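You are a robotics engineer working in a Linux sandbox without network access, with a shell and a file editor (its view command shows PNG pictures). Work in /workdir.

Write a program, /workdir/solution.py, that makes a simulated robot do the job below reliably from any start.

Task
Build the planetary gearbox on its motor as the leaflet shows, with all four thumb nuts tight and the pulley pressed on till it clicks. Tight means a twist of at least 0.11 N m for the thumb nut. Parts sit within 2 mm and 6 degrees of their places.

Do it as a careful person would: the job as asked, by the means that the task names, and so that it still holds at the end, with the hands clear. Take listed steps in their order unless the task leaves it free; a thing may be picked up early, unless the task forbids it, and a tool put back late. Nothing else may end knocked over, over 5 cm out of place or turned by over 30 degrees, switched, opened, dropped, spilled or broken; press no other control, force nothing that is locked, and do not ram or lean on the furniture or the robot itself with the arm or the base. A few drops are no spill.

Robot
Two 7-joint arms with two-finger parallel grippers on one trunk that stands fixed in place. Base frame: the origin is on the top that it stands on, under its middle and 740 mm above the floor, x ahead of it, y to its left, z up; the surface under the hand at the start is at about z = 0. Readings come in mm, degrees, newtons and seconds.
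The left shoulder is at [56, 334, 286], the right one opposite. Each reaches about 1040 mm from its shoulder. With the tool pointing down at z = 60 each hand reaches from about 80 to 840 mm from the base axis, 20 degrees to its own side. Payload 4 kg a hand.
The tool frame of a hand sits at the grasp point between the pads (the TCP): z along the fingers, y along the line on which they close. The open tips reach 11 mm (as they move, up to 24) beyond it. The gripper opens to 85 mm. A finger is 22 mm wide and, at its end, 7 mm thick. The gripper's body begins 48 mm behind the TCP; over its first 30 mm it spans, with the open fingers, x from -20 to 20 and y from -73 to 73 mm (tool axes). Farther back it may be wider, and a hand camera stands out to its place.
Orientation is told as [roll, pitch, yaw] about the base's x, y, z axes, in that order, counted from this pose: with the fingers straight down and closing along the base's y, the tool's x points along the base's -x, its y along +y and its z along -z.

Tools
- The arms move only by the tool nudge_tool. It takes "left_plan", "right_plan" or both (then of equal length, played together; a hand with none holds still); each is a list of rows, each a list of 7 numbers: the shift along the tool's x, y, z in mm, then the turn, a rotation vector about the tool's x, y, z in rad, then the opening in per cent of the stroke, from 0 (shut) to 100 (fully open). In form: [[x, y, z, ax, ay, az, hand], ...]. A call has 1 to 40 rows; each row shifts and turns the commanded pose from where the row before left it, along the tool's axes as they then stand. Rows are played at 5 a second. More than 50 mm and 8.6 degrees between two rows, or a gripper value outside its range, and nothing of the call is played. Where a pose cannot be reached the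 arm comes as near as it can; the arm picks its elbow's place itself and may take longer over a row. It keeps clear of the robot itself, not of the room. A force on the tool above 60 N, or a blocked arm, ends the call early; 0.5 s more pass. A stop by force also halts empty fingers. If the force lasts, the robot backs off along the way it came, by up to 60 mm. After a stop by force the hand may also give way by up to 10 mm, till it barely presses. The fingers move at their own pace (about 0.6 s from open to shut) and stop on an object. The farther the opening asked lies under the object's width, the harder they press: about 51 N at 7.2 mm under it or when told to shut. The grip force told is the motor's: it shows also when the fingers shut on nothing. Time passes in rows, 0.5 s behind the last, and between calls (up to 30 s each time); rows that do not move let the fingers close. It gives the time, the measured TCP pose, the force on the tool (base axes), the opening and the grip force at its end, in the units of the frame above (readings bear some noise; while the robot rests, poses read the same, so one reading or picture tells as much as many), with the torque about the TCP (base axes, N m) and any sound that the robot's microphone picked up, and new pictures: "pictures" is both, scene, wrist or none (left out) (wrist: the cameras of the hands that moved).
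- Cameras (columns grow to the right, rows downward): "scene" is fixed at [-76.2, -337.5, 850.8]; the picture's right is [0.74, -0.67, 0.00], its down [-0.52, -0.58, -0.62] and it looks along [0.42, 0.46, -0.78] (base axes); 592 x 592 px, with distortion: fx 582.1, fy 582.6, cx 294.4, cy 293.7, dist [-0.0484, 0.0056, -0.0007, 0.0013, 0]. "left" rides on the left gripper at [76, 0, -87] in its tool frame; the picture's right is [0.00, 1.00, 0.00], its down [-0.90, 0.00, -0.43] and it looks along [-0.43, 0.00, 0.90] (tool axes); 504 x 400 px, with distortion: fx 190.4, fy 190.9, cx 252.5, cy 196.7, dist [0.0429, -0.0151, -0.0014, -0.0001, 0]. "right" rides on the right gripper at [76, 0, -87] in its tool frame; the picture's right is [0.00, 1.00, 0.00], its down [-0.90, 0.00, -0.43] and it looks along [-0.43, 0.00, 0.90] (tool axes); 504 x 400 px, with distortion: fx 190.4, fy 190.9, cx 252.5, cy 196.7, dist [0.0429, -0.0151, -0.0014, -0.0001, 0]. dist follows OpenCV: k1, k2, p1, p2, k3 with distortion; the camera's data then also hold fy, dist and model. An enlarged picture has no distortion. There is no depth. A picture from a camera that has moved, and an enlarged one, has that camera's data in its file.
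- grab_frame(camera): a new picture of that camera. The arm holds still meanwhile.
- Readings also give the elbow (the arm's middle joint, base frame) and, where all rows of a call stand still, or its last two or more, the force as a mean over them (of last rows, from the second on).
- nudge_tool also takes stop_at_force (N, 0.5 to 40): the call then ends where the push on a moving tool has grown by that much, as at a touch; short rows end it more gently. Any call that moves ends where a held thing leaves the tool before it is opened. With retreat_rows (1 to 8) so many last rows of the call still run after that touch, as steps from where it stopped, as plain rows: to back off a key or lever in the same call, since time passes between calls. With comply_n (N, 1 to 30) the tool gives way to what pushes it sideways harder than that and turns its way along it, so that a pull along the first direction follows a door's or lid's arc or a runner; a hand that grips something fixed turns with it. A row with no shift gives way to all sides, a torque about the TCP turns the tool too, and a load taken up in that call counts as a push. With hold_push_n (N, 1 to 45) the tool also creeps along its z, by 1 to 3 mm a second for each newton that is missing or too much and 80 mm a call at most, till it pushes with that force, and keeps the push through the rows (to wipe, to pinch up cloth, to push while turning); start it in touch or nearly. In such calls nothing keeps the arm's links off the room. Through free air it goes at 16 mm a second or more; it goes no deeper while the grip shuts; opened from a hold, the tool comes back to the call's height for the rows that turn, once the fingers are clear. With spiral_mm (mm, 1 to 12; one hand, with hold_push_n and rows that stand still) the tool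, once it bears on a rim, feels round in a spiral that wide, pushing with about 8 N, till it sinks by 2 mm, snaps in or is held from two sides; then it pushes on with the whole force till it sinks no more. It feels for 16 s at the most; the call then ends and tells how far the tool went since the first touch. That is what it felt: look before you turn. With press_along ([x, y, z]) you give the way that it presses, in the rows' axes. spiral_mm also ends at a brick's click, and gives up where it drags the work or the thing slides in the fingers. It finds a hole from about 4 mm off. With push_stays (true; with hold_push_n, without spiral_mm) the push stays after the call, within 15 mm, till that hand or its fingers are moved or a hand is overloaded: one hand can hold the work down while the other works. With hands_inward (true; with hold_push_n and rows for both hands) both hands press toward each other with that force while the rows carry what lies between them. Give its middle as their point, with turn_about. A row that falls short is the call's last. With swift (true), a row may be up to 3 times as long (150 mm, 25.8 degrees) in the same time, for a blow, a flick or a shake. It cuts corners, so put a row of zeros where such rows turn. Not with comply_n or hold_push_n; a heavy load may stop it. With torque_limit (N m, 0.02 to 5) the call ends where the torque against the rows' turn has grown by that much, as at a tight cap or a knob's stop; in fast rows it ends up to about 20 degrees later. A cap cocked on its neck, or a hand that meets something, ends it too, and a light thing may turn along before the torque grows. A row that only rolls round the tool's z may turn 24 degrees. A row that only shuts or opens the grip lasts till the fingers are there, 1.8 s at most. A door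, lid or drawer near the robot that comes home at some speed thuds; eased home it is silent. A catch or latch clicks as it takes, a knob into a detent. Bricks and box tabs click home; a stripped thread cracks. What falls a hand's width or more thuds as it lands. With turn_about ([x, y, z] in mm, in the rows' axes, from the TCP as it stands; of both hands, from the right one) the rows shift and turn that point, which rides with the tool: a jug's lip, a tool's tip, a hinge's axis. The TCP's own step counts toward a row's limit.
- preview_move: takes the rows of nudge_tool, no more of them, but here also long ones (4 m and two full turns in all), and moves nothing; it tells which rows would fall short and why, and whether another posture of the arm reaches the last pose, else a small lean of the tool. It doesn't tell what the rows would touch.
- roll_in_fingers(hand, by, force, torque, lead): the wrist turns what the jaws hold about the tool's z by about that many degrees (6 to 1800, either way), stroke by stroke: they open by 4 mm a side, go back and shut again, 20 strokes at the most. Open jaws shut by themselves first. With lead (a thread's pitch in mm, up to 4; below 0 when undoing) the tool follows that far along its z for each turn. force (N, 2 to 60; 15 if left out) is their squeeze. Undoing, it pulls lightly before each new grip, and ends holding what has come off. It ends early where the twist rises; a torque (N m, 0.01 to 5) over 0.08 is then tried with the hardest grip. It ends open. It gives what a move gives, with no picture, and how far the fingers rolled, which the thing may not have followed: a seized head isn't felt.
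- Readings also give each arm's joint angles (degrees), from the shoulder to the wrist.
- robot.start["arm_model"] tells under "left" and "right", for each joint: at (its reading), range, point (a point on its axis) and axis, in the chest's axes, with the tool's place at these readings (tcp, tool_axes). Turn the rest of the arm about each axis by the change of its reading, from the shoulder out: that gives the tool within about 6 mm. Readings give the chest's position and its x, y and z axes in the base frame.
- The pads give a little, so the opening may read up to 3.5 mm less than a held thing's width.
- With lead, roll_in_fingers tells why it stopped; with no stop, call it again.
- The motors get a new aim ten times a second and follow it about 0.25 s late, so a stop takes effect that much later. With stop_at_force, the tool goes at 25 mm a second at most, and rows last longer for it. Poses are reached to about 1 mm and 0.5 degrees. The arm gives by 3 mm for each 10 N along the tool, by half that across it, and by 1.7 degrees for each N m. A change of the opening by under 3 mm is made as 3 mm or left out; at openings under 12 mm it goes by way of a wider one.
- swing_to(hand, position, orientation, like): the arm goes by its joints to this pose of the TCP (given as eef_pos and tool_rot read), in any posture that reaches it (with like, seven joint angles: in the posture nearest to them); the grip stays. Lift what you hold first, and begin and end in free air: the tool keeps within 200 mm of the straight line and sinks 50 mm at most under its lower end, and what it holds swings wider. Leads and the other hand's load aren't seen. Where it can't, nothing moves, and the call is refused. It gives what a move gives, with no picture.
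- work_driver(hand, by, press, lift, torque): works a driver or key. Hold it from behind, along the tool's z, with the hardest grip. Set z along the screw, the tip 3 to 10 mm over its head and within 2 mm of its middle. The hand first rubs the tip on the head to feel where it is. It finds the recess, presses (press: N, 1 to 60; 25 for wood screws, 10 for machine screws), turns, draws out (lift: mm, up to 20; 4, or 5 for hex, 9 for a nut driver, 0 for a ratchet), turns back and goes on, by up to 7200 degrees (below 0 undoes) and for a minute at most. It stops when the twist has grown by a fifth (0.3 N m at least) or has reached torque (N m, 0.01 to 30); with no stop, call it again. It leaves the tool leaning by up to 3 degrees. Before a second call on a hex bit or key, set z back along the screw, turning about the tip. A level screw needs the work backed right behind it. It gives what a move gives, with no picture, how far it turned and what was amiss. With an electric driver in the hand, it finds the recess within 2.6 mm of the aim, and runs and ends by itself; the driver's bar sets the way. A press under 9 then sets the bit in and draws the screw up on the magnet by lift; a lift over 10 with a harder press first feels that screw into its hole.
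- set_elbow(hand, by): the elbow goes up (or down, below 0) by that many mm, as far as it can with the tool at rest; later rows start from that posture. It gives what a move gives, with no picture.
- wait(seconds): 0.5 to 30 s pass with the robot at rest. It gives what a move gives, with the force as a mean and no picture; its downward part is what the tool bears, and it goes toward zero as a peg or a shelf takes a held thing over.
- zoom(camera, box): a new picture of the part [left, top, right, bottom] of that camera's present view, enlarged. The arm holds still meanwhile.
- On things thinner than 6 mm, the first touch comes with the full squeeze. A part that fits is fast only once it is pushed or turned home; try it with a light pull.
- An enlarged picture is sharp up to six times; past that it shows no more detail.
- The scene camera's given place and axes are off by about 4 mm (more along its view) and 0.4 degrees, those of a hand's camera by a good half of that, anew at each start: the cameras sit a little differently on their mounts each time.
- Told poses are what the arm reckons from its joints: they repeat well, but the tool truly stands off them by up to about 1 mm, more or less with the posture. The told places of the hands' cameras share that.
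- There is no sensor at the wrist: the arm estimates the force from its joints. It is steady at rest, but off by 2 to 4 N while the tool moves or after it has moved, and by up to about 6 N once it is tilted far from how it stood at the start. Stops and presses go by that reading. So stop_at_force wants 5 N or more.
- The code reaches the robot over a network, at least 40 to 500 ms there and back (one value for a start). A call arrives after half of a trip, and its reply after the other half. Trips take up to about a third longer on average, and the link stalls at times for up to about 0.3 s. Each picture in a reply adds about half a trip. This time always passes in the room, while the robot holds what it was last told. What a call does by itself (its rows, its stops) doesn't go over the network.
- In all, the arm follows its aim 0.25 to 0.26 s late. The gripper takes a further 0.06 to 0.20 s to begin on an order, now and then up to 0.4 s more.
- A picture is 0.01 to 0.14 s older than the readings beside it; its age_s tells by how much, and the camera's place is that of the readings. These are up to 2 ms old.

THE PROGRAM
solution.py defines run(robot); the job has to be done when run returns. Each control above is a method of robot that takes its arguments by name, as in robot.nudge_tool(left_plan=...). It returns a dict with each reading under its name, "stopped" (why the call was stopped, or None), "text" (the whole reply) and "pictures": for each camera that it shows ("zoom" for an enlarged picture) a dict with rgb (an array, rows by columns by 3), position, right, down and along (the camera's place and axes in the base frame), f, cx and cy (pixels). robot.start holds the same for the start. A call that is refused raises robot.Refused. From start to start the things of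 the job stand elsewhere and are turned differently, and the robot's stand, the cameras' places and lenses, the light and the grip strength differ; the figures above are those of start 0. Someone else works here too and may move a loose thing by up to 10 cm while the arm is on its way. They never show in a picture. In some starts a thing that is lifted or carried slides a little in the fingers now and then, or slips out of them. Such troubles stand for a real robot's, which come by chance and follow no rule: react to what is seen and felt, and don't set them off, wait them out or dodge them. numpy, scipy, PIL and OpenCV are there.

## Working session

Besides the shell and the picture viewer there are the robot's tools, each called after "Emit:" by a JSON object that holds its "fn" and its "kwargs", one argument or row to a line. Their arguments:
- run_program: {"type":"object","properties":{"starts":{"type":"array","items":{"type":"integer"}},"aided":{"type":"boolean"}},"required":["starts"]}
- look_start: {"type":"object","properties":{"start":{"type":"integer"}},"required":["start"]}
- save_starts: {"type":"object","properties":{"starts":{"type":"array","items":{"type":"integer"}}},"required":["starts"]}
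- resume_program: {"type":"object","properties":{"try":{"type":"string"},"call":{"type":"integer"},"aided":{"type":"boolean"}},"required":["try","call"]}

Start 0 reads:
t: 0.0
left_eef_pos: [443.9, 313.4, 356.9]
left_tool_rot: [0.0, 0.0, 0.0]
left_contact_force: [0.0, 0.0, 0.0]
left_wrist_torque: [0.0, 0.0, 0.0]
left_width: 85.3
left_grip_force: 0.1
left_joint angles: [-47.2, 23.8, -74.0, 84.9, 22.9, 88.3, 153.9]
left_elbow: [164.0, 457.0, 672.9]
right_eef_pos: [448.7, -104.4, 326.1]
right_tool_rot: [0.1, -0.1, -0.1]
right_contact_force: [0.0, 0.0, 0.0]
right_wrist_torque: [0.0, 0.0, 0.0]
right_width: 85.3
right_grip_force: 0.1
right_joint angles: [15.8, 20.7, -21.1, 79.0, 7.4, 81.5, 143.2]
right_elbow: [202.0, -295.9, 680.1]
chest position: [-0.1, -0.1, 286.0]
chest axes: [[1.0, 0.0, 0.0], [0.0, 1.0, 0.0], [0.0, 0.0, 1.0]]
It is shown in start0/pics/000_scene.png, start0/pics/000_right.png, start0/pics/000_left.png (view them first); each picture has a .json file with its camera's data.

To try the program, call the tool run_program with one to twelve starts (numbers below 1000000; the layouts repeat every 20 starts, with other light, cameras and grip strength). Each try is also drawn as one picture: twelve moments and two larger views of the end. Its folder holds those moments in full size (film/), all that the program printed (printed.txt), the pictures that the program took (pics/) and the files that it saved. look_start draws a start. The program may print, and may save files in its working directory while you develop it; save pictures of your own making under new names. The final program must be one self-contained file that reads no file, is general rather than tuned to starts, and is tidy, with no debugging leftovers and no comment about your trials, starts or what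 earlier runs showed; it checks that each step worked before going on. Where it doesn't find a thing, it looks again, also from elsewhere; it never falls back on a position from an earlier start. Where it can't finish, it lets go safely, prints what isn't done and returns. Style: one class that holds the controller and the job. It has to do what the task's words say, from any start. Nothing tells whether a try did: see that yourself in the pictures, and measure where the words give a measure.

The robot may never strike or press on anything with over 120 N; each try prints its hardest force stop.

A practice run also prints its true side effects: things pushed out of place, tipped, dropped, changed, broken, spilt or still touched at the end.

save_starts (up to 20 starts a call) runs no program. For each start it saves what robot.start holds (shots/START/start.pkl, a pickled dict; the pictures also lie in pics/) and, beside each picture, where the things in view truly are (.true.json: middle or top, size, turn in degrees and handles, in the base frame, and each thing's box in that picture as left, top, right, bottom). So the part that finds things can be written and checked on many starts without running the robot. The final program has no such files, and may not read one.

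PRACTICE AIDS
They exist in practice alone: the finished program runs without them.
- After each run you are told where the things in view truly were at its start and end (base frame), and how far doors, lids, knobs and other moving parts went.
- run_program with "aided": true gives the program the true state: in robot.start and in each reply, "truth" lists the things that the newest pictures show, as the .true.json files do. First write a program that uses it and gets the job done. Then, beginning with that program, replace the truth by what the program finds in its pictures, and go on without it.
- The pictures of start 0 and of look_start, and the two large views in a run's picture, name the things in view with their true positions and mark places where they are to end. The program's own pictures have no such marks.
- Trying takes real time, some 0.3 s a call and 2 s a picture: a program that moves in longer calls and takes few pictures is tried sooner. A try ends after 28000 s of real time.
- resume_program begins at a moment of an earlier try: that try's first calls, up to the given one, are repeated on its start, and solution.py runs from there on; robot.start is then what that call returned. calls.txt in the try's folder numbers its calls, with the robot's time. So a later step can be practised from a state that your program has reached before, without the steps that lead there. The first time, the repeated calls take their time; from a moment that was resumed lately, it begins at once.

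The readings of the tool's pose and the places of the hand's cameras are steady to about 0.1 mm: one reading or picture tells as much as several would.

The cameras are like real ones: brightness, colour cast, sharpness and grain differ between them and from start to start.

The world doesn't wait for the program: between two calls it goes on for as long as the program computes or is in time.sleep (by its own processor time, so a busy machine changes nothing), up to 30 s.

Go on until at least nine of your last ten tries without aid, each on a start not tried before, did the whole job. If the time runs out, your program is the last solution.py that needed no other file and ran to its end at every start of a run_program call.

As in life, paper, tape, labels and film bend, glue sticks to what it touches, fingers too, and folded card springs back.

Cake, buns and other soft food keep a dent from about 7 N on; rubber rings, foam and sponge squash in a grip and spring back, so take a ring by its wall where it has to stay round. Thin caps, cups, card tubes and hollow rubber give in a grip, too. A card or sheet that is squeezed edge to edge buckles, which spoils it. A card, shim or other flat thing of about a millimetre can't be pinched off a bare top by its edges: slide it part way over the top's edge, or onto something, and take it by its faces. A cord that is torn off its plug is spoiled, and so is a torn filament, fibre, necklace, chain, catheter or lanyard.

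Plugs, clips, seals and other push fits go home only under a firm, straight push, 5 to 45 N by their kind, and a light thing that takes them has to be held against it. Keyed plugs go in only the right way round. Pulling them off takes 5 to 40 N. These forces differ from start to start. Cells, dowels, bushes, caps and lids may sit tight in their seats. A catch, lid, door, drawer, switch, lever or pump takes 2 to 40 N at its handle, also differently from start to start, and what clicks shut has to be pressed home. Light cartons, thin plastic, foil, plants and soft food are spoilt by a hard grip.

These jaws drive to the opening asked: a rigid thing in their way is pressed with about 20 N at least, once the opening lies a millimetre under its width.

```bash
cd /workdir; ls -laR . | head -50; for f in start0/pics/*.json; do echo $f; cat $f; echo; done; nproc; free -g; python3 -c "import cv2, numpy, scipy; print(cv2.__version__, numpy.__version__, scipy.__version__)"; pip list 2>/dev/null
```

```text
.:
total 16
drwxr-xr-x  4 agent agent 4096 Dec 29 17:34 .
drwxr-xr-x 22 root  root  4096 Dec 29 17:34 ..
drwxr-xr-x  2 agent agent 4096 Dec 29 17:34 pics
drwxr-xr-x  3 agent agent 4096 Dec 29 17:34 start0

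./pics:
total 8
drwxr-xr-x 2 agent agent 4096 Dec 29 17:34 .
drwxr-xr-x 4 agent agent 4096 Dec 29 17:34 ..

./start0:
total 12
drwxr-xr-x 3 agent agent 4096 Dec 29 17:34 .
drwxr-xr-x 4 agent agent 4096 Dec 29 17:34 ..
drwxr-xr-x 2 agent agent 4096 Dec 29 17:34 pics

./start0/pics:
total 972
drwxr-xr-x 2 agent agent   4096 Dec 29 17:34 .
drwxr-xr-x 3 agent agent   4096 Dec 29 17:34 ..
-rw-r--r-- 1 agent agent    272 Jan  1  1970 000_left.json
-rw-r--r-- 1 agent agent 232221 Jan  1  1970 000_left.png
-rw-r--r-- 1 agent agent    271 Jan  1  1970 000_right.json
-rw-r--r-- 1 agent agent 271890 Jan  1  1970 000_right.png
-rw-r--r-- 1 agent agent    275 Jan  1  1970 000_scene.json
-rw-r--r-- 1 agent agent 463672 Jan  1  1970 000_scene.png
start0/pics/000_left.json
{"position": [368.1, 312.9, 443.5], "right": [-0.0014, 1.0, 0.0009], "down": [0.9026, 0.0009, 0.4304], "along": [0.4304, 0.0014, -0.9026], "f": 190.4, "cx": 252.5, "cy": 196.7, "fy": 190.9, "dist": [0.0429, -0.0151, -0.0014, -0.0001, 0], "model": "radial", "age_s": 0.022}
start0/pics/000_right.json
{"position": [372.8, -104.5, 412.4], "right": [0.0013, 1.0, 0.0021], "down": [0.902, -0.0021, 0.4318], "along": [0.4318, 0.0013, -0.902], "f": 190.4, "cx": 252.5, "cy": 196.7, "fy": 190.9, "dist": [0.0429, -0.0151, -0.0014, -0.0001, 0], "model": "radial", "age_s": 0.031}
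start0/pics/000_scene.json
{"position": [-76.2, -337.5, 850.8], "right": [0.7436, -0.6686, 0.0], "down": [-0.5229, -0.5815, -0.6232], "along": [0.4167, 0.4634, -0.7821], "f": 582.1, "cx": 294.4, "cy": 293.7, "fy": 582.6, "dist": [-0.0484, 0.0056, -0.0007, 0.0013, 0], "model": "radial", "age_s": 0.099}
2
               total        used        free      shared  buff/cache   available
Mem:               3           0           3           0           0           3
Swap:              0           0           0
4.12.0 2.3.5 1.16.1
```

View /workdir/start0/pics/000_scene.png

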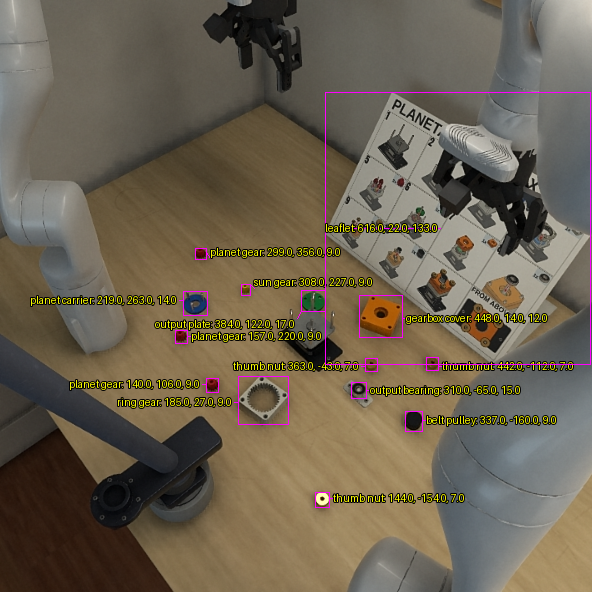

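View /workdir/start0/pics/000_right.png

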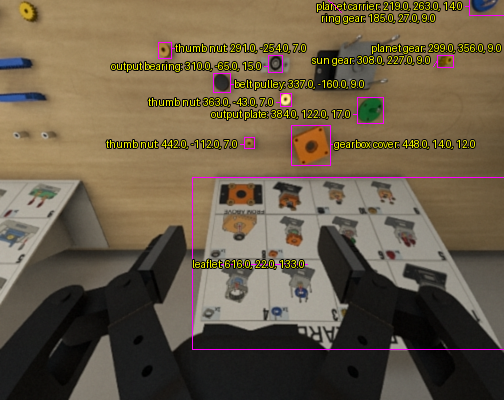

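View /workdir/start0/pics/000_left.png

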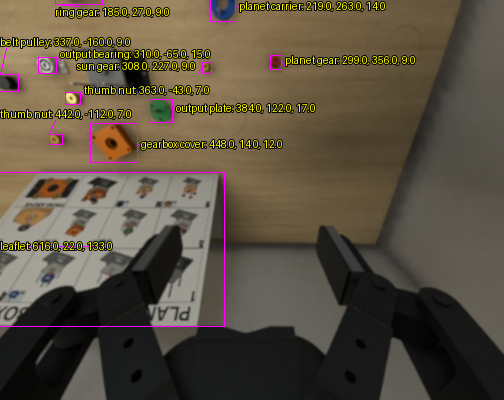

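Emit:
{"fn": "save_starts", "kwargs": {
  "starts": [0,1,2,3,4,5,6,7,8,9,10,11,12,13,14,15,16,17,18,19]
}}

```text
shots/0: start.pkl, pics/000_scene.true.json, pics/000_right.true.json, pics/000_left.true.json
shots/1: start.pkl, pics/000_scene.true.json, pics/000_right.true.json, pics/000_left.true.json
shots/2: start.pkl, pics/000_scene.true.json, pics/000_right.true.json, pics/000_left.true.json
shots/3: start.pkl, pics/000_scene.true.json, pics/000_right.true.json, pics/000_left.true.json
shots/4: start.pkl, pics/000_scene.true.json, pics/000_right.true.json, pics/000_left.true.json
shots/5: start.pkl, pics/000_scene.true.json, pics/000_right.true.json, pics/000_left.true.json
shots/6: start.pkl, pics/000_scene.true.json, pics/000_right.true.json, pics/000_left.true.json
shots/7: start.pkl, pics/000_scene.true.json, pics/000_right.true.json, pics/000_left.true.json
shots/8: start.pkl, pics/000_scene.true.json, pics/000_right.true.json, pics/000_left.true.json
shots/9: start.pkl, pics/000_scene.true.json, pics/000_right.true.json, pics/000_left.true.json
shots/10: start.pkl, pics/000_scene.true.json, pics/000_right.true.json, pics/000_left.true.json
shots/11: start.pkl, pics/000_scene.true.json, pics/000_right.true.json, pics/000_left.true.json
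shots/12: start.pkl, pics/000_scene.true.json, pics/000_right.true.json, pics/000_left.true.json
shots/13: start.pkl, pics/000_scene.true.json, pics/000_right.true.json, pics/000_left.true.json
shots/14: start.pkl, pics/000_scene.true.json, pics/000_right.true.json, pics/000_left.true.json
shots/15: start.pkl, pics/000_scene.true.json, pics/000_right.true.json, pics/000_left.true.json
shots/16: start.pkl, pics/000_scene.true.json, pics/000_right.true.json, pics/000_left.true.json
shots/17: start.pkl, pics/000_scene.true.json, pics/000_right.true.json, pics/000_left.true.json
shots/18: start.pkl, pics/000_scene.true.json, pics/000_right.true.json, pics/000_left.true.json
shots/19: start.pkl, pics/000_scene.true.json, pics/000_right.true.json, pics/000_left.true.json
```

```bash
cd /workdir; ls -R shots | head -30; cat shots/0/pics/*scene*.true.json; which gcc g++ cc; python3 -V; python3 -c "import PIL; print(PIL.__version__)"; python3 -c "import matplotlib" ; python3 -c "import sklearn"; python3 -c "import torch"
```

```text
shots:
0
1
10
11
12
13
14
15
16
17
18
19
2
3
4
5
6
7
8
9

shots/0:
pics
start.pkl

shots/0/pics:
000_left.json
000_left.png
000_left.true.json
{"time_s": 0.0, "things": [{"name": "sun gear", "centre": [308.0, 227.0, 9.0], "size": [16.0, 16.0, 17.0], "yaw": -111.0, "tilt": 0, "foot_top_z": [0.0, 17.0], "box": [241, 284, 250, 295]}, {"name": "planet carrier", "centre": [219.0, 263.0, 14.0], "size": [43.0, 43.0, 28.0], "yaw": 12.0, "tilt": 0, "foot_top_z": [0.0, 28.0], "box": [183, 291, 207, 315]}, {"name": "ring gear", "centre": [185.0, 27.0, 9.0], "size": [60.0, 60.0, 17.0], "yaw": -80.0, "tilt": 0, "foot_top_z": [0.0, 17.0], "box": [238, 376, 288, 424]}, {"name": "planet gear", "centre": [299.0, 356.0, 9.0], "size": [21.0, 21.0, 17.0], "yaw": 60.0,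 "tilt": 0, "foot_top_z": [0.0, 17.0], "box": [195, 248, 206, 259]}, {"name": "planet gear", "centre": [157.0, 220.0, 9.0], "size": [21.0, 21.0, 17.0], "yaw": -6.0, "tilt": 0, "foot_top_z": [0.0, 17.0], "box": [175, 330, 187, 343]}, {"name": "planet gear", "centre": [140.0, 106.0, 9.0], "size": [21.0, 21.0, 17.0], "yaw": 160.0, "tilt": 0, "foot_top_z": [0.0, 17.0], "box": [206, 378, 218, 392]}, {"name": "output plate", "centre": [384.0, 122.0, 17.0], "size": [43.0, 43.0, 33.0], "yaw": 25.0, "tilt": 0, "foot_top_z": [0.0, 33.0], "box": [301, 290, 325, 311]}, {"name": "gearbox cover", "centre": [448.0, 14.0, 12.0], "size": [60.0, 60.0, 23.0], "yaw": -66.0, "tilt": 0, "foot_top_z": [0.0, 23.0], "box": [359, 295, 402, 337]}, {"name": "output bearing", "centre": [310.0, -65.0, 15.0], "size": [24.0, 24.0, 7.0], "yaw": -90.0, "tilt": 0, "foot_top_z": [11.0, 18.0], "box": [351, 382, 366, 398]}, {"name": "thumb nut", "centre": [363.0, -43.0, 7.0], "size": [20.0, 20.0, 13.0], "yaw": 51.0, "tilt": 0, "foot_top_z": [0.0, 13.0], "box": [365, 358, 377, 371]}, {"name": "thumb nut", "centre": [442.0, -112.0, 7.0], "size": [20.0, 20.0, 13.0], "yaw": 33.0, "tilt": 0, "foot_top_z": [0.0, 13.0], "box": [426, 357, 438, 370]}, {"name": "thumb nut", "centre": [144.0, -154.0, 7.0], "size": [20.0, 20.0, 13.0], "yaw": 62.0, "tilt": 0, "foot_top_z": [0.0, 13.0], "box": [315, 492, 329, 507]}, {"name": "thumb nut", "centre": [291.0, -254.0, 7.0], "size": [20.0, 20.0, 13.0], "yaw": -21.0, "tilt": 0, "foot_top_z": [0.0, 13.0]}, {"name": "belt pulley", "centre": [337.0, -160.0, 9.0], "size": [26.0, 26.0, 18.0], "yaw": -161.0, "tilt": 0, "foot_top_z": [0.0, 19.0], "box": [405, 411, 422, 431]}, {"name": "leaflet", "centre": [616.0, 22.0, 133.0], "size": [420.0, 193.0, 265.0], "yaw": -90.0, "tilt": 0, "foot_top_z":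 [0.0, 265.0], "box": [325, 92, 590, 364]}]}Python 3.13.15
12.3.0which: no gcc in (/usr/local/sbin:/usr/local/bin:/usr/sbin:/usr/bin:/sbin:/bin)
which: no g++ in (/usr/local/sbin:/usr/local/bin:/usr/sbin:/usr/bin:/sbin:/bin)
which: no cc in (/usr/local/sbin:/usr/local/bin:/usr/sbin:/usr/bin:/sbin:/bin)
Traceback (most recent call last):
  File "<string>", line 1, in <module>
    import matplotlib
ModuleNotFoundError: No module named 'matplotlib'
Traceback (most recent call last):
  File "<string>", line 1, in <module>
    import sklearn
ModuleNotFoundError: No module named 'sklearn'
Traceback (most recent call last):
  File "<string>", line 1, in <module>
    import torch
ModuleNotFoundError: No module named 'torch'
```

```bash
cd /workdir; mkdir -p dev; cat > dev/mont.py <<'E'
import sys, cv2, numpy as np
def mont(files, out, cols, scale=1.0):
    ims=[cv2.imread(f) if isinstance(f,str) else f for f in files]
    ims=[cv2.resize(i,None,fx=scale,fy=scale,interpolation=cv2.INTER_AREA if scale<1 else cv2.INTER_CUBIC) for i in ims]
    h=max(i.shape[0] for i in ims); w=max(i.shape[1] for i in ims)
    rows=(len(ims)+cols-1)//cols
    M=np.zeros((rows*h,cols*w,3),np.uint8)
    for k,i in enumerate(ims):
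        M[k//cols*h:k//cols*h+i.shape[0],k%cols*w:k%cols*w+i.shape[1]]=i
    cv2.imwrite(out,M)
if __name__=='__main__':
    mont(sys.argv[4:],sys.argv[1],int(sys.argv[2]),float(sys.argv[3]))
E
python3 dev/mont.py dev/m.png 3 1 shots/{1,2,3,4,5,6}/pics/000_scene.png
python3 - <<'E'
import pickle,json
s=pickle.load(open('shots/0/start.pkl','rb'))
for k,v in s.items():
    if k=='pictures':
        for c,p in v.items(): print(c,{a:(b.shape if a=='rgb' else b) for a,b in p.items()})
    else: print(k,v)
E
```

```text
stopped None
text t: 0.0
left_eef_pos: [443.9, 313.4, 356.9]
left_tool_rot: [0.0, 0.0, 0.0]
left_contact_force: [0.0, 0.0, 0.0]
left_wrist_torque: [0.0, 0.0, 0.0]
left_width: 85.3
left_grip_force: 0.1
left_joint angles: [-47.2, 23.8, -74.0, 84.9, 22.9, 88.3, 153.9]
left_elbow: [164.0, 457.0, 672.9]
right_eef_pos: [448.7, -104.4, 326.1]
right_tool_rot: [0.1, -0.1, -0.1]
right_contact_force: [0.0, 0.0, 0.0]
right_wrist_torque: [0.0, 0.0, 0.0]
right_width: 85.3
right_grip_force: 0.1
right_joint angles: [15.8, 20.7, -21.1, 79.0, 7.4, 81.5, 143.2]
right_elbow: [202.0, -295.9, 680.1]
chest position: [-0.1, -0.1, 286.0]
chest axes: [[1.0, 0.0, 0.0], [0.0, 1.0, 0.0], [0.0, 0.0, 1.0]]
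t 0.0
left_eef_pos [443.9, 313.4, 356.9]
left_tool_rot [0.0, 0.0, 0.0]
left_contact_force [0.0, 0.0, 0.0]
left_wrist_torque [0.0, 0.0, 0.0]
left_width 85.3
left_grip_force 0.1
left_joint angles [-47.2, 23.8, -74.0, 84.9, 22.9, 88.3, 153.9]
left_elbow [164.0, 457.0, 672.9]
right_eef_pos [448.7, -104.4, 326.1]
right_tool_rot [0.1, -0.1, -0.1]
right_contact_force [0.0, 0.0, 0.0]
right_wrist_torque [0.0, 0.0, 0.0]
right_width 85.3
right_grip_force 0.1
right_joint angles [15.8, 20.7, -21.1, 79.0, 7.4, 81.5, 143.2]
right_elbow [202.0, -295.9, 680.1]
chest position [-0.1, -0.1, 286.0]
chest axes [[1.0, 0.0, 0.0], [0.0, 1.0, 0.0], [0.0, 0.0, 1.0]]
scene {'position': array([ -76.2, -337.5,  850.8]), 'right': array([ 0.7436, -0.6686,  0.    ]), 'down': array([-0.5229, -0.5815, -0.6232]), 'along': array([ 0.4167,  0.4634, -0.7821]), 'f': 582.1, 'cx': 294.4, 'cy': 293.7, 'fy': 582.6, 'dist': array([-0.0484,  0.0056, -0.0007,  0.0013,  0.    ]), 'model': 'radial', 'age_s': 0.099, 'rgb': (592, 592, 3)}
right {'position': array([ 372.8, -104.5,  412.4]), 'right': array([0.0013, 1.    , 0.0021]), 'down': array([ 0.902 , -0.0021,  0.4318]), 'along': array([ 0.4318,  0.0013, -0.902 ]), 'f': 190.4, 'cx': 252.5, 'cy': 196.7, 'fy': 190.9, 'dist': array([ 0.0429, -0.0151, -0.0014, -0.0001,  0.    ]), 'model': 'radial', 'age_s': 0.031, 'rgb': (400, 504, 3)}
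left {'position': array([368.1, 312.9, 443.5]), 'right': array([-1.4e-03,  1.0e+00,  9.0e-04]), 'down': array([9.026e-01, 9.000e-04, 4.304e-01]), 'along': array([ 0.4304,  0.0014, -0.9026]), 'f': 190.4, 'cx': 252.5, 'cy': 196.7, 'fy': 190.9, 'dist': array([ 0.0429, -0.0151, -0.0014, -0.0001,  0.    ]), 'model': 'radial', 'age_s': 0.022, 'rgb': (400, 504, 3)}
arm_model {'left': {'at': [-47.19, 23.82, -74.0, 84.89, 22.87, 88.28, 153.86], 'range': [[-175.0, 175.0], [-126.0, 126.0], [-175.0, 175.0], [2.0, 145.0], [-175.0, 175.0], [-117.0, 117.0], [-175.0, 175.0]], 'point': [[60.0, 330.0, -128.3], [56.1, 333.7, 0.0], [109.1, 400.3, 192.5], [164.3, 457.4, 387.4], [348.9, 360.3, 383.8], [443.9, 313.6, 380.7], [443.9, 313.4, 213.2]], 'axis': [[0.0, 0.0, -1.0], [-0.7336, 0.6795, 0.0], [0.2745, 0.2963, 0.9148], [0.3954, 0.8324, -0.3883], [0.8975, -0.44, -0.0294], [0.4402, 0.8979, 0.0003], [0.0007, 0.0, -1.0]], 'slides': [False, False, False, False, False, False, False], 'tcp': [444.0, 313.4, 71.2], 'tool_axes': [[-1.0, -0.0004, -0.0007], [-0.0004, 1.0, -0.0001], [0.0007, 0.0, -1.0]]}, 'right': {'at': [15.77, 20.66, -21.07, 79.01, 7.38, 81.54, 143.23], 'range': [[-175.0, 175.0], [-126.0, 126.0], [-175.0, 175.0], [2.0, 145.0], [-175.0, 175.0], [-117.0, 117.0], [-175.0, 175.0]], 'point': [[60.0, -330.0, -128.3], [61.5, -335.2, 0.0], [134.6, -321.1, 196.9], [202.4, -295.8, 394.5], [364.2, -167.5, 365.2], [448.1, -104.8, 349.8], [448.4, -104.5, 182.4]], 'axis': [[0.0, 0.0, 1.0], [-0.2718, 0.9624, 0.0], [-0.3396, -0.0959, -0.9357], [-0.5773, 0.8066, 0.1268], [-0.7937, -0.5908, 0.1448], [-0.5971, 0.8022, -0.0003], [-0.0021, -0.0012, 1.0]], 'slides': [False, False, False, False, False, False, False], 'tcp': [448.7, -104.3, 40.3], 'tool_axes': [[-1.0, 0.0019, -0.0021], [0.0019, 1.0, 0.0012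], [0.0021, 0.0012, -1.0]]}}
```

View /workdir/dev/m.png

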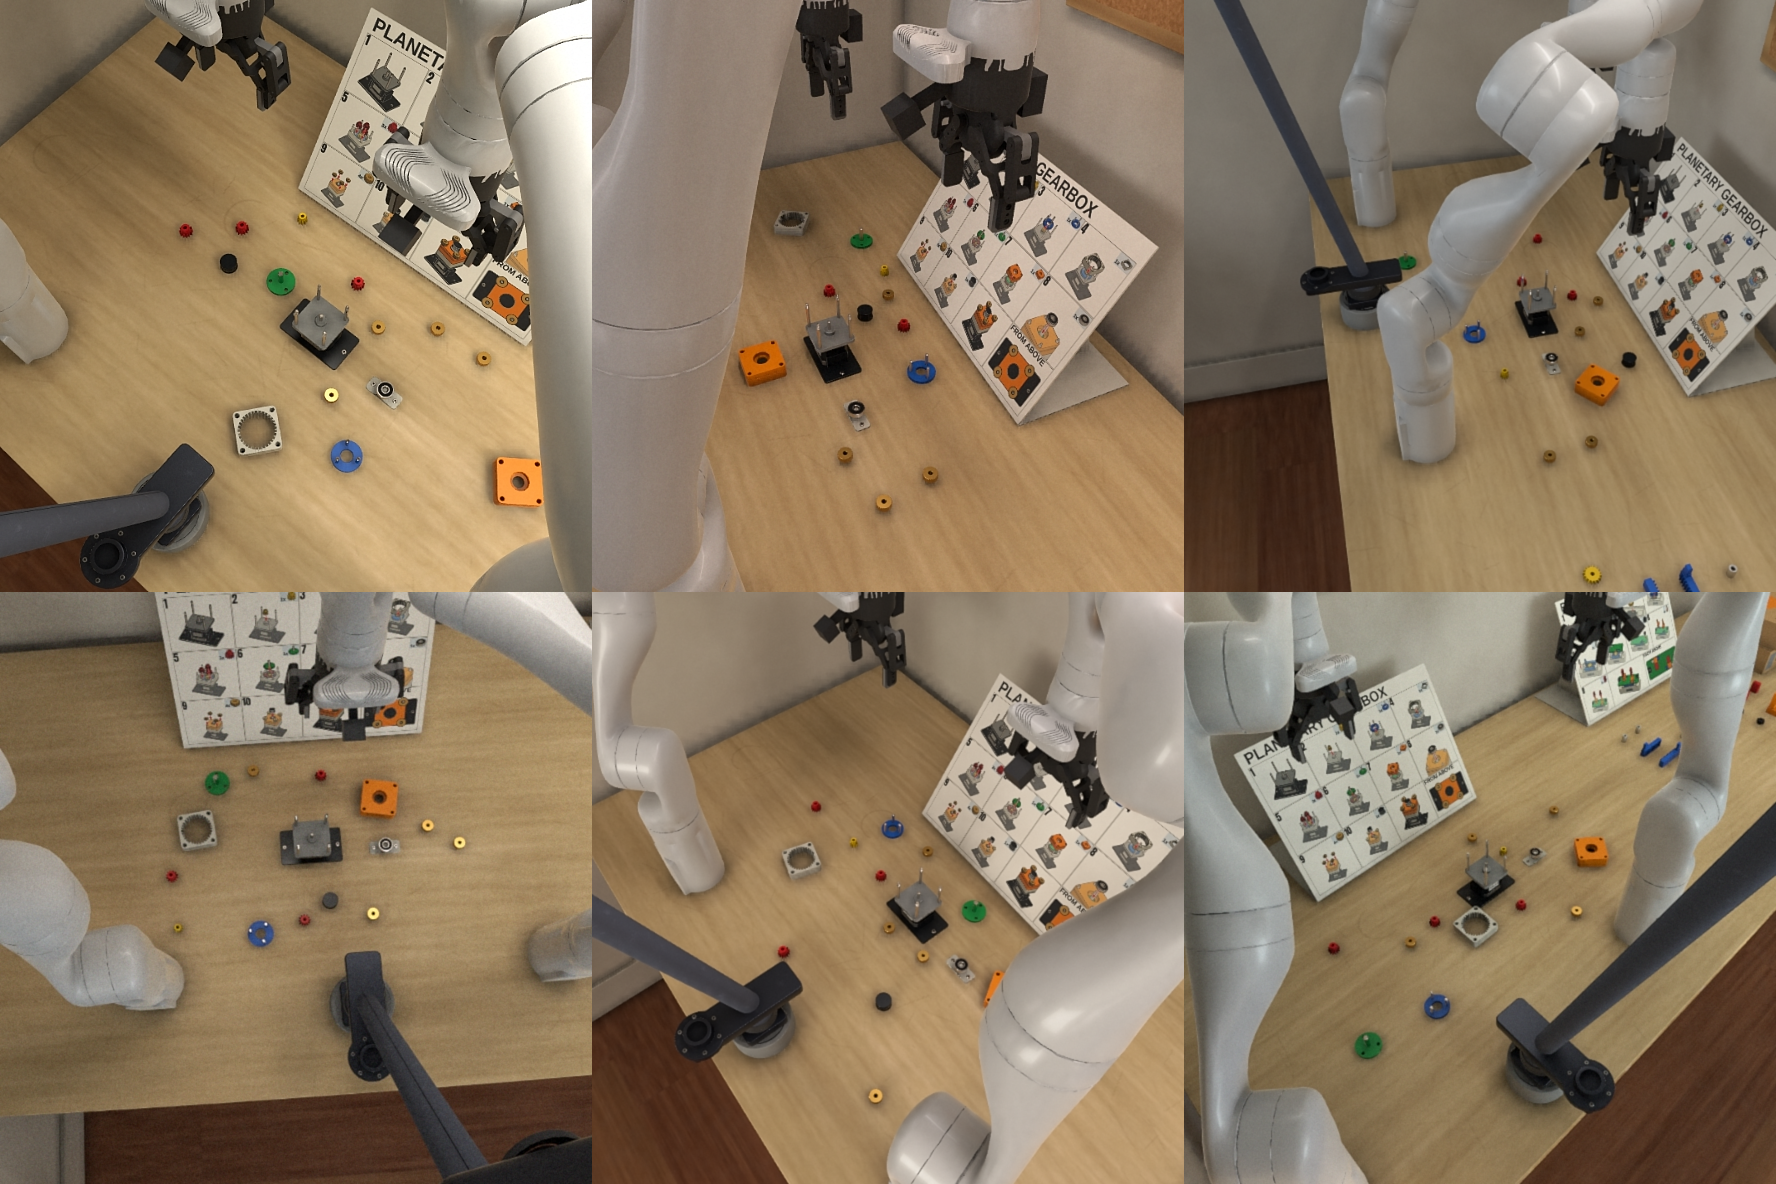

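```bash
cd /workdir; python3 - <<'E'
import pickle,json,glob
import numpy as np
for s in range(20):
    st=pickle.load(open(f'shots/{s}/start.pkl','rb'))
    th={}
    for c in ('scene','left','right'):
        for t in json.load(open(f'shots/{s}/pics/000_{c}.true.json'))['things']:
            th[(t['name'],tuple(t['centre']))]=t
    print(s,'L',st['left_eef_pos'],st['left_tool_rot'],'R',st['right_eef_pos'],st['right_tool_rot'],'cam',st['pictures']['scene']['position'], 'f',st['pictures']['left']['f'],st['pictures']['right']['f'])
    print('   ', '; '.join(f"{t['name'].split()[0][:4]}{t['name'].split()[-1][:3]} {t['centre'][0]:.0f},{t['centre'][1]:.0f},{t['centre'][2]:.0f} y{t['yaw']:.0f}" for t in th.values()))
E
```

```text
0 L [443.9, 313.4, 356.9] [0.0, 0.0, 0.0] R [448.7, -104.4, 326.1] [0.1, -0.1, -0.1] cam [ -76.2 -337.5  850.8] f 190.4 190.4
    sungea 308,227,9 y-111; plancar 219,263,14 y12; ringgea 185,27,9 y-80; plangea 299,356,9 y60; plangea 157,220,9 y-6; plangea 140,106,9 y160; outppla 384,122,17 y25; gearcov 448,14,12 y-66; outpbea 310,-65,15 y-90; thumnut 363,-43,7 y51; thumnut 442,-112,7 y33; thumnut 144,-154,7 y62; thumnut 291,-254,7 y-21; beltpul 337,-160,9 y-161; leaflea 616,22,133 y-90
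1 L [404.1, 218.7, 313.2] [0.0, 0.0, 0.0] R [367.4, -80.1, 360.2] [0.1, 0.0, -0.1] cam [  19.8 -189.3  977.5] f 190.4 190.4
    sungea 447,148,9 y-102; plancar 207,-130,14 y-170; ringgea 154,-16,9 y-40; plangea 376,209,9 y125; plangea 416,15,9 y-21; plangea 317,272,9 y-164; outppla 346,105,17 y-82; gearcov 323,-326,12 y126; outpbea 310,-115,15 y-90; thumnut 438,-194,7 y96; thumnut 433,-118,7 y144; thumnut 379,-51,7 y-158; thumnut 257,-62,7 y-29; beltpul 316,182,9 y118; leaflea 587,-19,133 y-89
2 L [408.2, 211.3, 317.8] [0.1, 0.1, 0.0] R [422.2, -182.8, 367.9] [0.2, -0.2, 0.0] cam [ 126.9 -617.2  683.9] f 190.4 190.4
    sungea 477,157,9 y46; plancar 429,-81,14 y65; ringgea 373,373,9 y-32; plangea 368,147,9 y-64; plangea 178,309,9 y-101; plangea 447,16,9 y-29; outppla 477,265,17 y159; gearcov 216,28,12 y-1; outpbea 310,-115,15 y-90; thumnut 287,-259,7 y123; thumnut 357,-247,7 y-92; thumnut 455,95,7 y6; thumnut 270,-174,7 y61; beltpul 401,67,9 y119; leaflea 608,-19,133 y-92
3 L [446.7, 108.0, 326.7] [0.0, 0.0, 0.0] R [378.1, -261.6, 359.9] [0.0, 0.0, 0.0] cam [  -23.1 -1024.8   935.5] f 190.4 190.4
    sungea 219,-225,9 y57; plancar 191,-110,14 y-165; ringgea 276,285,9 y110; plangea 396,146,9 y-135; plangea 321,13,9 y74; plangea 408,-52,9 y-50; outppla 100,137,17 y68; gearcov 369,-291,12 y-51; outpbea 310,-215,15 y-90; thumnut 387,-155,7 y41; thumnut 243,-413,7 y25; thumnut 318,-402,7 y93; thumnut 452,-81,7 y16; beltpul 448,-248,9 y-84; leaflea 608,-136,133 y-89
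4 L [411.4, 510.9, 383.3] [0.0, 0.0, -0.1] R [374.9, 20.1, 299.0] [0.0, 0.1, 0.2] cam [ -29.   107.4 1092. ] f 190.4 190.4
    sungea 144,290,9 y142; plancar 126,154,14 y-12; ringgea 309,252,9 y97; plangea 233,298,9 y166; plangea 394,34,9 y81; plangea 143,80,9 y-89; outppla 394,215,17 y31; gearcov 342,-62,12 y-11; outpbea 260,-65,15 y-90; thumnut 145,-34,7 y-12; thumnut 290,-141,7 y67; thumnut 410,150,7 y15; thumnut 256,-191,7 y-134; beltpul 172,36,9 y125; leaflea 559,60,133 y-90
5 L [451.1, 304.3, 280.6] [0.0, 0.0, 0.1] R [451.8, -86.0, 294.7] [0.0, 0.0, 0.0] cam [ -32.7 -360.   851.3] f 190.4 190.4
    sungea 323,203,9 y-74; plancar 405,187,14 y77; ringgea 222,228,9 y-105; plangea 318,111,9 y151; plangea 94,90,9 y42; plangea 318,324,9 y123; outppla 403,-47,17 y-90; gearcov 334,-198,12 y-61; outpbea 310,-115,15 y-90; thumnut 262,16,7 y16; thumnut 273,-62,7 y65; thumnut 74,-194,7 y92; thumnut 420,100,7 y-17; beltpul 172,-85,9 y7; leaflea 561,-33,133 y-93
6 L [542.6, -36.8, 292.6] [0.0, 0.0, 0.1] R [386.6, -494.1, 317.6] [0.0, 0.0, 0.0] cam [-175.3  286.3  839.9] f 190.4 190.4
    sungea 360,-275,9 y-85; plancar 187,44,14 y-100; ringgea 261,-108,9 y91; plangea 320,-61,9 y80; plangea 240,-205,9 y152; plangea 397,108,9 y41; outppla 209,168,17 y-98; gearcov 238,-402,12 y-40; outpbea 310,-315,15 y-90; thumnut 432,-255,7 y-140; thumnut 373,-441,7 y-123; thumnut 314,0,7 y-171; thumnut 159,-269,7 y102; leaflea 610,-136,133 y-88; spacspa 430,-760,9 y-90; pinipin 240,-715,4 y-90
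7 L [457.9, 39.5, 362.0] [0.0, 0.0, 0.0] R [354.9, -292.2, 356.6] [0.0, 0.0, 0.0] cam [-45.   80.2 991.6] f 190.4 190.4
    sungea 483,-19,9 y169; plancar 409,47,14 y142; ringgea 231,168,9 y-101; plangea 187,-149,9 y-61; plangea 296,40,9 y66; plangea 476,161,9 y-4; outppla 215,28,17 y145; gearcov 160,-274,12 y116; outpbea 310,-165,15 y-90; thumnut 245,-146,7 y-101; thumnut 245,-63,7 y134; thumnut 356,-218,7 y-3; thumnut 455,-111,7 y142; beltpul 369,-346,9 y-119; leaflea 616,-1,133 y-90
8 L [417.1, 475.3, 359.2] [0.0, 0.0, 0.0] R [373.2, 49.1, 257.7] [0.0, 0.1, 0.1] cam [-132.8  223.3 1040. ] f 190.4 190.4
    sungea 158,228,9 y-53; plancar 452,235,14 y-156; ringgea 204,346,9 y-16; plangea 442,86,9 y125; plangea 461,148,9 y74; plangea 438,360,9 y-164; outppla 262,215,17 y152; gearcov 283,-256,12 y66; outpbea 310,-15,15 y-90; thumnut 317,308,7 y126; thumnut 152,82,7 y17; thumnut 401,20,7 y-135; thumnut 313,-75,7 y171; beltpul 133,-143,9 y-19; leaflea 608,68,133 y-91
9 L [373.0, 504.5, 364.8] [0.1, -0.1, -0.1] R [373.4, 44.3, 258.3] [0.0, 0.0, 0.0] cam [-200.2 -361.2  738. ] f 190.4 190.4
    sungea 372,325,9 y37; plancar 318,463,14 y53; ringgea 279,286,9 y17; plangea 332,373,9 y-164; plangea 354,223,9 y112; plangea 397,202,9 y-62; outppla 389,3,17 y-76; gearcov 374,-147,12 y-94; outpbea 260,-15,15 y-90; thumnut 360,78,7 y127; thumnut 205,102,7 y-91; thumnut 362,-63,7 y179; thumnut 109,143,7 y13; beltpul 200,38,9 y-87; leaflea 561,115,133 y-90
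10 L [434.2, 151.3, 302.7] [0.0, 0.0, 0.1] R [427.3, -169.8, 350.1] [0.0, 0.0, 0.0] cam [ -81.8 -323.3  878.8] f 190.4 190.4
    sungea 268,-65,9 y71; plancar 168,205,14 y54; ringgea 326,293,9 y167; plangea 421,246,9 y-4; plangea 430,47,9 y-121; plangea 326,128,9 y-169; outppla 406,117,17 y-95; gearcov 433,-46,12 y102; outpbea 310,-115,15 y-90; thumnut 280,-283,7 y149; thumnut 202,-287,7 y-29; thumnut 369,-158,7 y-141; thumnut 243,-25,7 y137; beltpul 206,94,9 y162; leaflea 609,10,133 y-90
11 L [419.7, 459.6, 297.4] [0.0, 0.0, 0.0] R [372.4, 49.6, 292.9] [0.0, 0.0, 0.0] cam [  -7.3  111.2 1088.4] f 190.4 190.4
    sungea 221,146,9 y-36; plancar 181,24,14 y-106; ringgea 337,290,9 y-98; plangea 161,353,9 y-17; plangea 109,216,9 y19; plangea 299,363,9 y-89; outppla 304,169,17 y135; gearcov 338,-62,12 y-32; outpbea 260,-65,15 y-90; thumnut 140,109,7 y-136; thumnut 394,-203,7 y-31; thumnut 398,59,7 y-53; thumnut 378,13,7 y-5; beltpul 249,294,9 y-110; leaflea 543,87,133 y-87
12 L [528.3, 332.1, 286.7] [0.0, -0.1, 0.2] R [436.4, -145.2, 292.4] [0.0, 0.0, 0.0] cam [-241.5 -462.3 1196.4] f 190.4 190.4
    sungea 347,281,9 y123; plancar 174,266,14 y2; ringgea 375,73,9 y-103; plangea 235,224,9 y71; plangea 363,152,9 y123; plangea 248,98,9 y-143; outppla 270,159,17 y-4; gearcov 71,-175,12 y92; outpbea 260,-165,15 y-90; thumnut 228,-259,7 y84; thumnut 366,-99,7 y23; thumnut 198,-84,7 y-33; thumnut 319,-198,7 y148; beltpul 188,-1,9 y-67; leaflea 545,33,133 y-91
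13 L [403.3, 221.3, 361.4] [-0.1, -0.1, 0.1] R [425.3, -174.3, 311.1] [0.0, 0.0, 0.1] cam [-76.2 -45.4 960.2] f 190.4 190.4
    sungea 383,267,9 y-134; plancar 300,252,14 y168; ringgea 331,118,9 y85; plangea 201,-10,9 y106; plangea 150,122,9 y-64; plangea 140,-23,9 y9; outppla 199,181,17 y-101; gearcov 165,-159,12 y109; outpbea 310,-115,15 y-90; thumnut 310,-249,7 y126; thumnut 363,-133,7 y-38; thumnut 460,-146,7 y-133; thumnut 251,-151,7 y-135; beltpul 242,67,9 y-9; leaflea 606,-22,133 y-89
14 L [363.4, 95.1, 340.1] [-0.1, 0.1, 0.2] R [411.7, -205.0, 368.7] [0.0, 0.0, 0.1] cam [   7.     3.1 1075.8] f 190.4 190.4
    sungea 142,-233,9 y-18; plancar 112,-108,14 y-117; ringgea 449,206,9 y131; plangea 94,26,9 y-46; plangea 204,-108,9 y-179; plangea 191,-12,9 y15; outppla 361,52,17 y104; gearcov 360,-361,12 y17; outpbea 260,-165,15 y-90; thumnut 137,-48,7 y-111; thumnut 88,-40,7 y-69; thumnut 408,-49,7 y100; thumnut 299,88,7 y-48; beltpul 30,-187,9 y97; leaflea 545,-88,133 y-89
15 L [417.2, 193.6, 347.9] [0.0, -0.1, 0.1] R [347.7, -143.3, 382.7] [0.0, -0.1, 0.0] cam [ -60.4   69.3 1011.2] f 190.4 190.4
    sungea 221,-103,9 y118; plancar 241,103,14 y-96; ringgea 331,102,9 y-63; plangea 290,230,9 y131; plangea 149,-110,9 y-166; plangea 223,11,9 y125; outppla 467,114,17 y-158; gearcov 162,-252,12 y49; outpbea 310,-215,15 y-90; thumnut 459,-19,7 y154; thumnut 373,-258,7 y-147; thumnut 150,-69,7 y115; thumnut 409,-214,7 y-127; beltpul 268,177,9 y-143; leaflea 594,-179,133 y-90
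16 L [440.5, 131.2, 285.0] [0.0, -0.1, -0.1] R [425.8, -173.5, 282.7] [0.0, 0.0, 0.0] cam [ -94.8   86.7 1031.4] f 190.4 190.4
    sungea 123,-132,9 y74; plancar 407,286,14 y171; ringgea 221,409,9 y52; plangea 209,-25,9 y111; plangea 108,179,9 y-156; plangea 432,102,9 y29; outppla 301,227,17 y137; gearcov 348,16,12 y77; outpbea 138,-18,15 y-135; thumnut 288,-87,7 y36; thumnut 86,-198,7 y68; thumnut 195,281,7 y-16; thumnut 226,-144,7 y-74; beltpul 15,-169,9 y77; leaflea 437,-141,133 y-135
17 L [384.5, 252.3, 385.3] [0.3, -0.1, 0.0] R [453.4, -77.0, 311.0] [0.1, -0.1, 0.0] cam [-47.3 525.1 850.7] f 190.4 190.4
    sungea 411,281,9 y-80; plancar 251,371,14 y-114; ringgea 362,4,9 y-88; plangea 318,90,9 y-136; plangea 158,70,9 y-6; plangea 368,134,9 y-58; outppla 244,128,17 y170; gearcov 247,-269,12 y-154; outpbea 260,-115,15 y-90; thumnut 325,-70,7 y30; thumnut 355,-223,7 y122; thumnut 72,-184,7 y171; thumnut 167,-11,7 y-91; beltpul 255,-182,9 y-38; leaflea 551,-97,133 y-91
18 L [409.2, 208.2, 293.5] [0.0, 0.0, 0.0] R [363.8, -94.0, 340.7] [0.0, 0.0, 0.1] cam [-238.1  367.9  849.4] f 190.4 190.4
    sungea 152,216,9 y-150; plancar 236,54,14 y102; ringgea 225,216,9 y-82; plangea 369,142,9 y32; plangea 408,227,9 y95; plangea 376,185,9 y-25; outppla 97,82,17 y124; gearcov 342,-192,12 y87; outpbea 260,-165,15 y-90; thumnut 348,-77,7 y-155; thumnut 341,32,7 y-90; thumnut 82,-191,7 y-35; beltpul 137,-39,9 y11; leaflea 559,-40,133 y-90
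19 L [337.8, 164.4, 378.4] [0.0, 0.0, 0.0] R [448.1, -102.7, 285.0] [0.0, 0.0, 0.0] cam [-113.  -423.   841.6] f 190.4 190.4
    sungea 368,-77,9 y-102; plancar 185,19,14 y-179; ringgea 406,45,9 y173; plangea 318,310,9 y178; plangea 165,-134,9 y19; plangea 470,215,9 y-145; outppla 395,210,17 y122; gearcov 297,-331,12 y-10; outpbea 310,-115,15 y-90; thumnut 283,-214,7 y21; thumnut 211,-169,7 y100; thumnut 406,-238,7 y99; thumnut 242,-46,7 y19; beltpul 312,109,9 y-23; leaflea 608,-14,133 y-91
```

Emit:
{"fn": "look_start", "kwargs": {
  "start": 4
}}

```text
t: 0.0
left_eef_pos: [411.4, 510.9, 383.3]
left_tool_rot: [0.0, 0.0, -0.1]
left_contact_force: [0.0, 0.0, 0.0]
left_wrist_torque: [0.0, 0.0, 0.0]
left_width: 85.2
left_grip_force: 0.0
left_joint angles: [-5.7, 11.3, 27.8, 80.8, -5.2, 89.2, -146.8]
left_elbow: [143.8, 345.0, 698.0]
right_eef_pos: [374.9, 20.1, 299.0]
right_tool_rot: [0.0, 0.1, 0.2]
right_contact_force: [0.0, 0.0, 0.0]
right_wrist_torque: [0.0, 0.0, 0.0]
right_width: 85.2
right_grip_force: 0.1
right_joint angles: [47.4, 22.9, -0.6, 79.1, 0.2, 78.0, 132.1]
right_elbow: [175.2, -213.0, 674.0]
chest position: [0.2, -0.0, 285.8]
chest axes: [[1.0, 0.0004, 0.0], [-0.0004, 1.0, 0.0], [0.0, 0.0, 1.0]]
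pictures: runs/002_start4/pics/000_scene.png, runs/002_start4/pics/000_right.png, runs/002_start4/pics/000_left.png
```

```bash
cd /workdir; cat > dev/base.py <<'E'
import numpy as np, cv2, pickle, time
from scipy.spatial.transform import Rotation as Rot
DOWN=np.diag([-1.,1.,-1.])
def rpy(r): return Rot.from_euler('xyz',r,degrees=True).as_matrix()@DOWN
class H:
    def __init__(s,robot):
        s.r=robot; s.last=robot.start; s.n=0
        s.p={h:np.array(robot.start[h+'_eef_pos'],float) for h in('left','right')}
        s.R={h:rpy(robot.start[h+'_tool_rot']) for h in('left','right')}
        s.g={h:min(100,robot.start[h+'_width']/0.85) for h in('left','right')}
    def sync(s,h):
        s.p[h]=np.array(s.last[h+'_eef_pos'],float); s.R[h]=rpy(s.last[h+'_tool_rot'])
    def rows(s,h,p,R,g=None,step=40,ang=8):
        p0,R0=s.p[h],s.R[h]
        g=s.g[h] if g is None else g
        rv=Rot.from_matrix(R0.T@R).as_rotvec()
        n=int(max(1,np.ceil(np.linalg.norm(p-p0)/step),np.ceil(np.degrees(np.linalg.norm(rv))/ang)))
        out=[];Rc=R0
        for i in range(n):
            out.append([*map(float,Rc.T@(p-p0)/n),*map(float,rv/n),float(g)])
            Rc=Rc@Rot.from_rotvec(rv/n).as_matrix()
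        s.p[h],s.R[h],s.g[h]=np.array(p,float),R,g
        return out
    def go(s,h,p,r=None,g=None,step=40,still=0,**k):
        R=s.R[h] if r is None else (rpy(r) if np.ndim(r)==1 else r)
        rows=s.rows(h,np.array(p,float),R,g,step)
        rows+= [[0,0,0,0,0,0,s.g[h]]]*still
        while rows:
            s.last=s.r.nudge_tool(**{h+'_plan':rows[:40]},**k); rows=rows[40:]
        s.show(h)
        return s.last
    def show(s,h):
        l=s.last
        print('t',l['t'],h,'cmd',s.p[h].round(1),'pos',l[h+'_eef_pos'],l[h+'_tool_rot'],'F',l[h+'_contact_force'],'T',l[h+'_wrist_torque'],'w',l[h+'_width'],l[h+'_grip_force'],'J',l[h+'_joint angles'],'stop',l['stopped'])
    def zoom(s,cam,box,name=None):
        o=s.r.zoom(camera=cam,box=[int(b) for b in box]); p=o['pictures']['zoom']
        if name:
            pickle.dump(o,open(name+'.pkl','wb'))
        return p
    def px(s,pic,P):
        d=np.array(P,float)-pic['position']
        return np.array([pic['cx']+pic['f']*(d@pic['right'])/(d@pic['along']),pic['cy']+pic['f']*(d@pic['down'])/(d@pic['along'])])
E
cat dev/base.py > solution.py; cat >> solution.py <<'E'
def run(robot):
    h=H(robot)
    h.go('left',[350,420,350])
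    h.go('right',[430,-250,330])
    h.go('right',[430,-250,330],[0,-20,0])
    o=h.go('right',[490,-22,290],[0,-25,0],pictures='both')
    print(o['text'])
    for box in ([130,60,380,260],):
        p=h.zoom('right',box); print({k:(v.shape if k=='rgb' else v) for k,v in p.items()})
    for y in (60,-22,-130):
        o=h.go('right',[490,y,260],[0,-25,0],pictures='wrist')
        for r in range(3):
            h.zoom('right',[170,30+r*60,330,110+r*60])
    h.go('right',[430,-250,330],[0,0,0],pictures='both')
E
```

```text
(no output)
```

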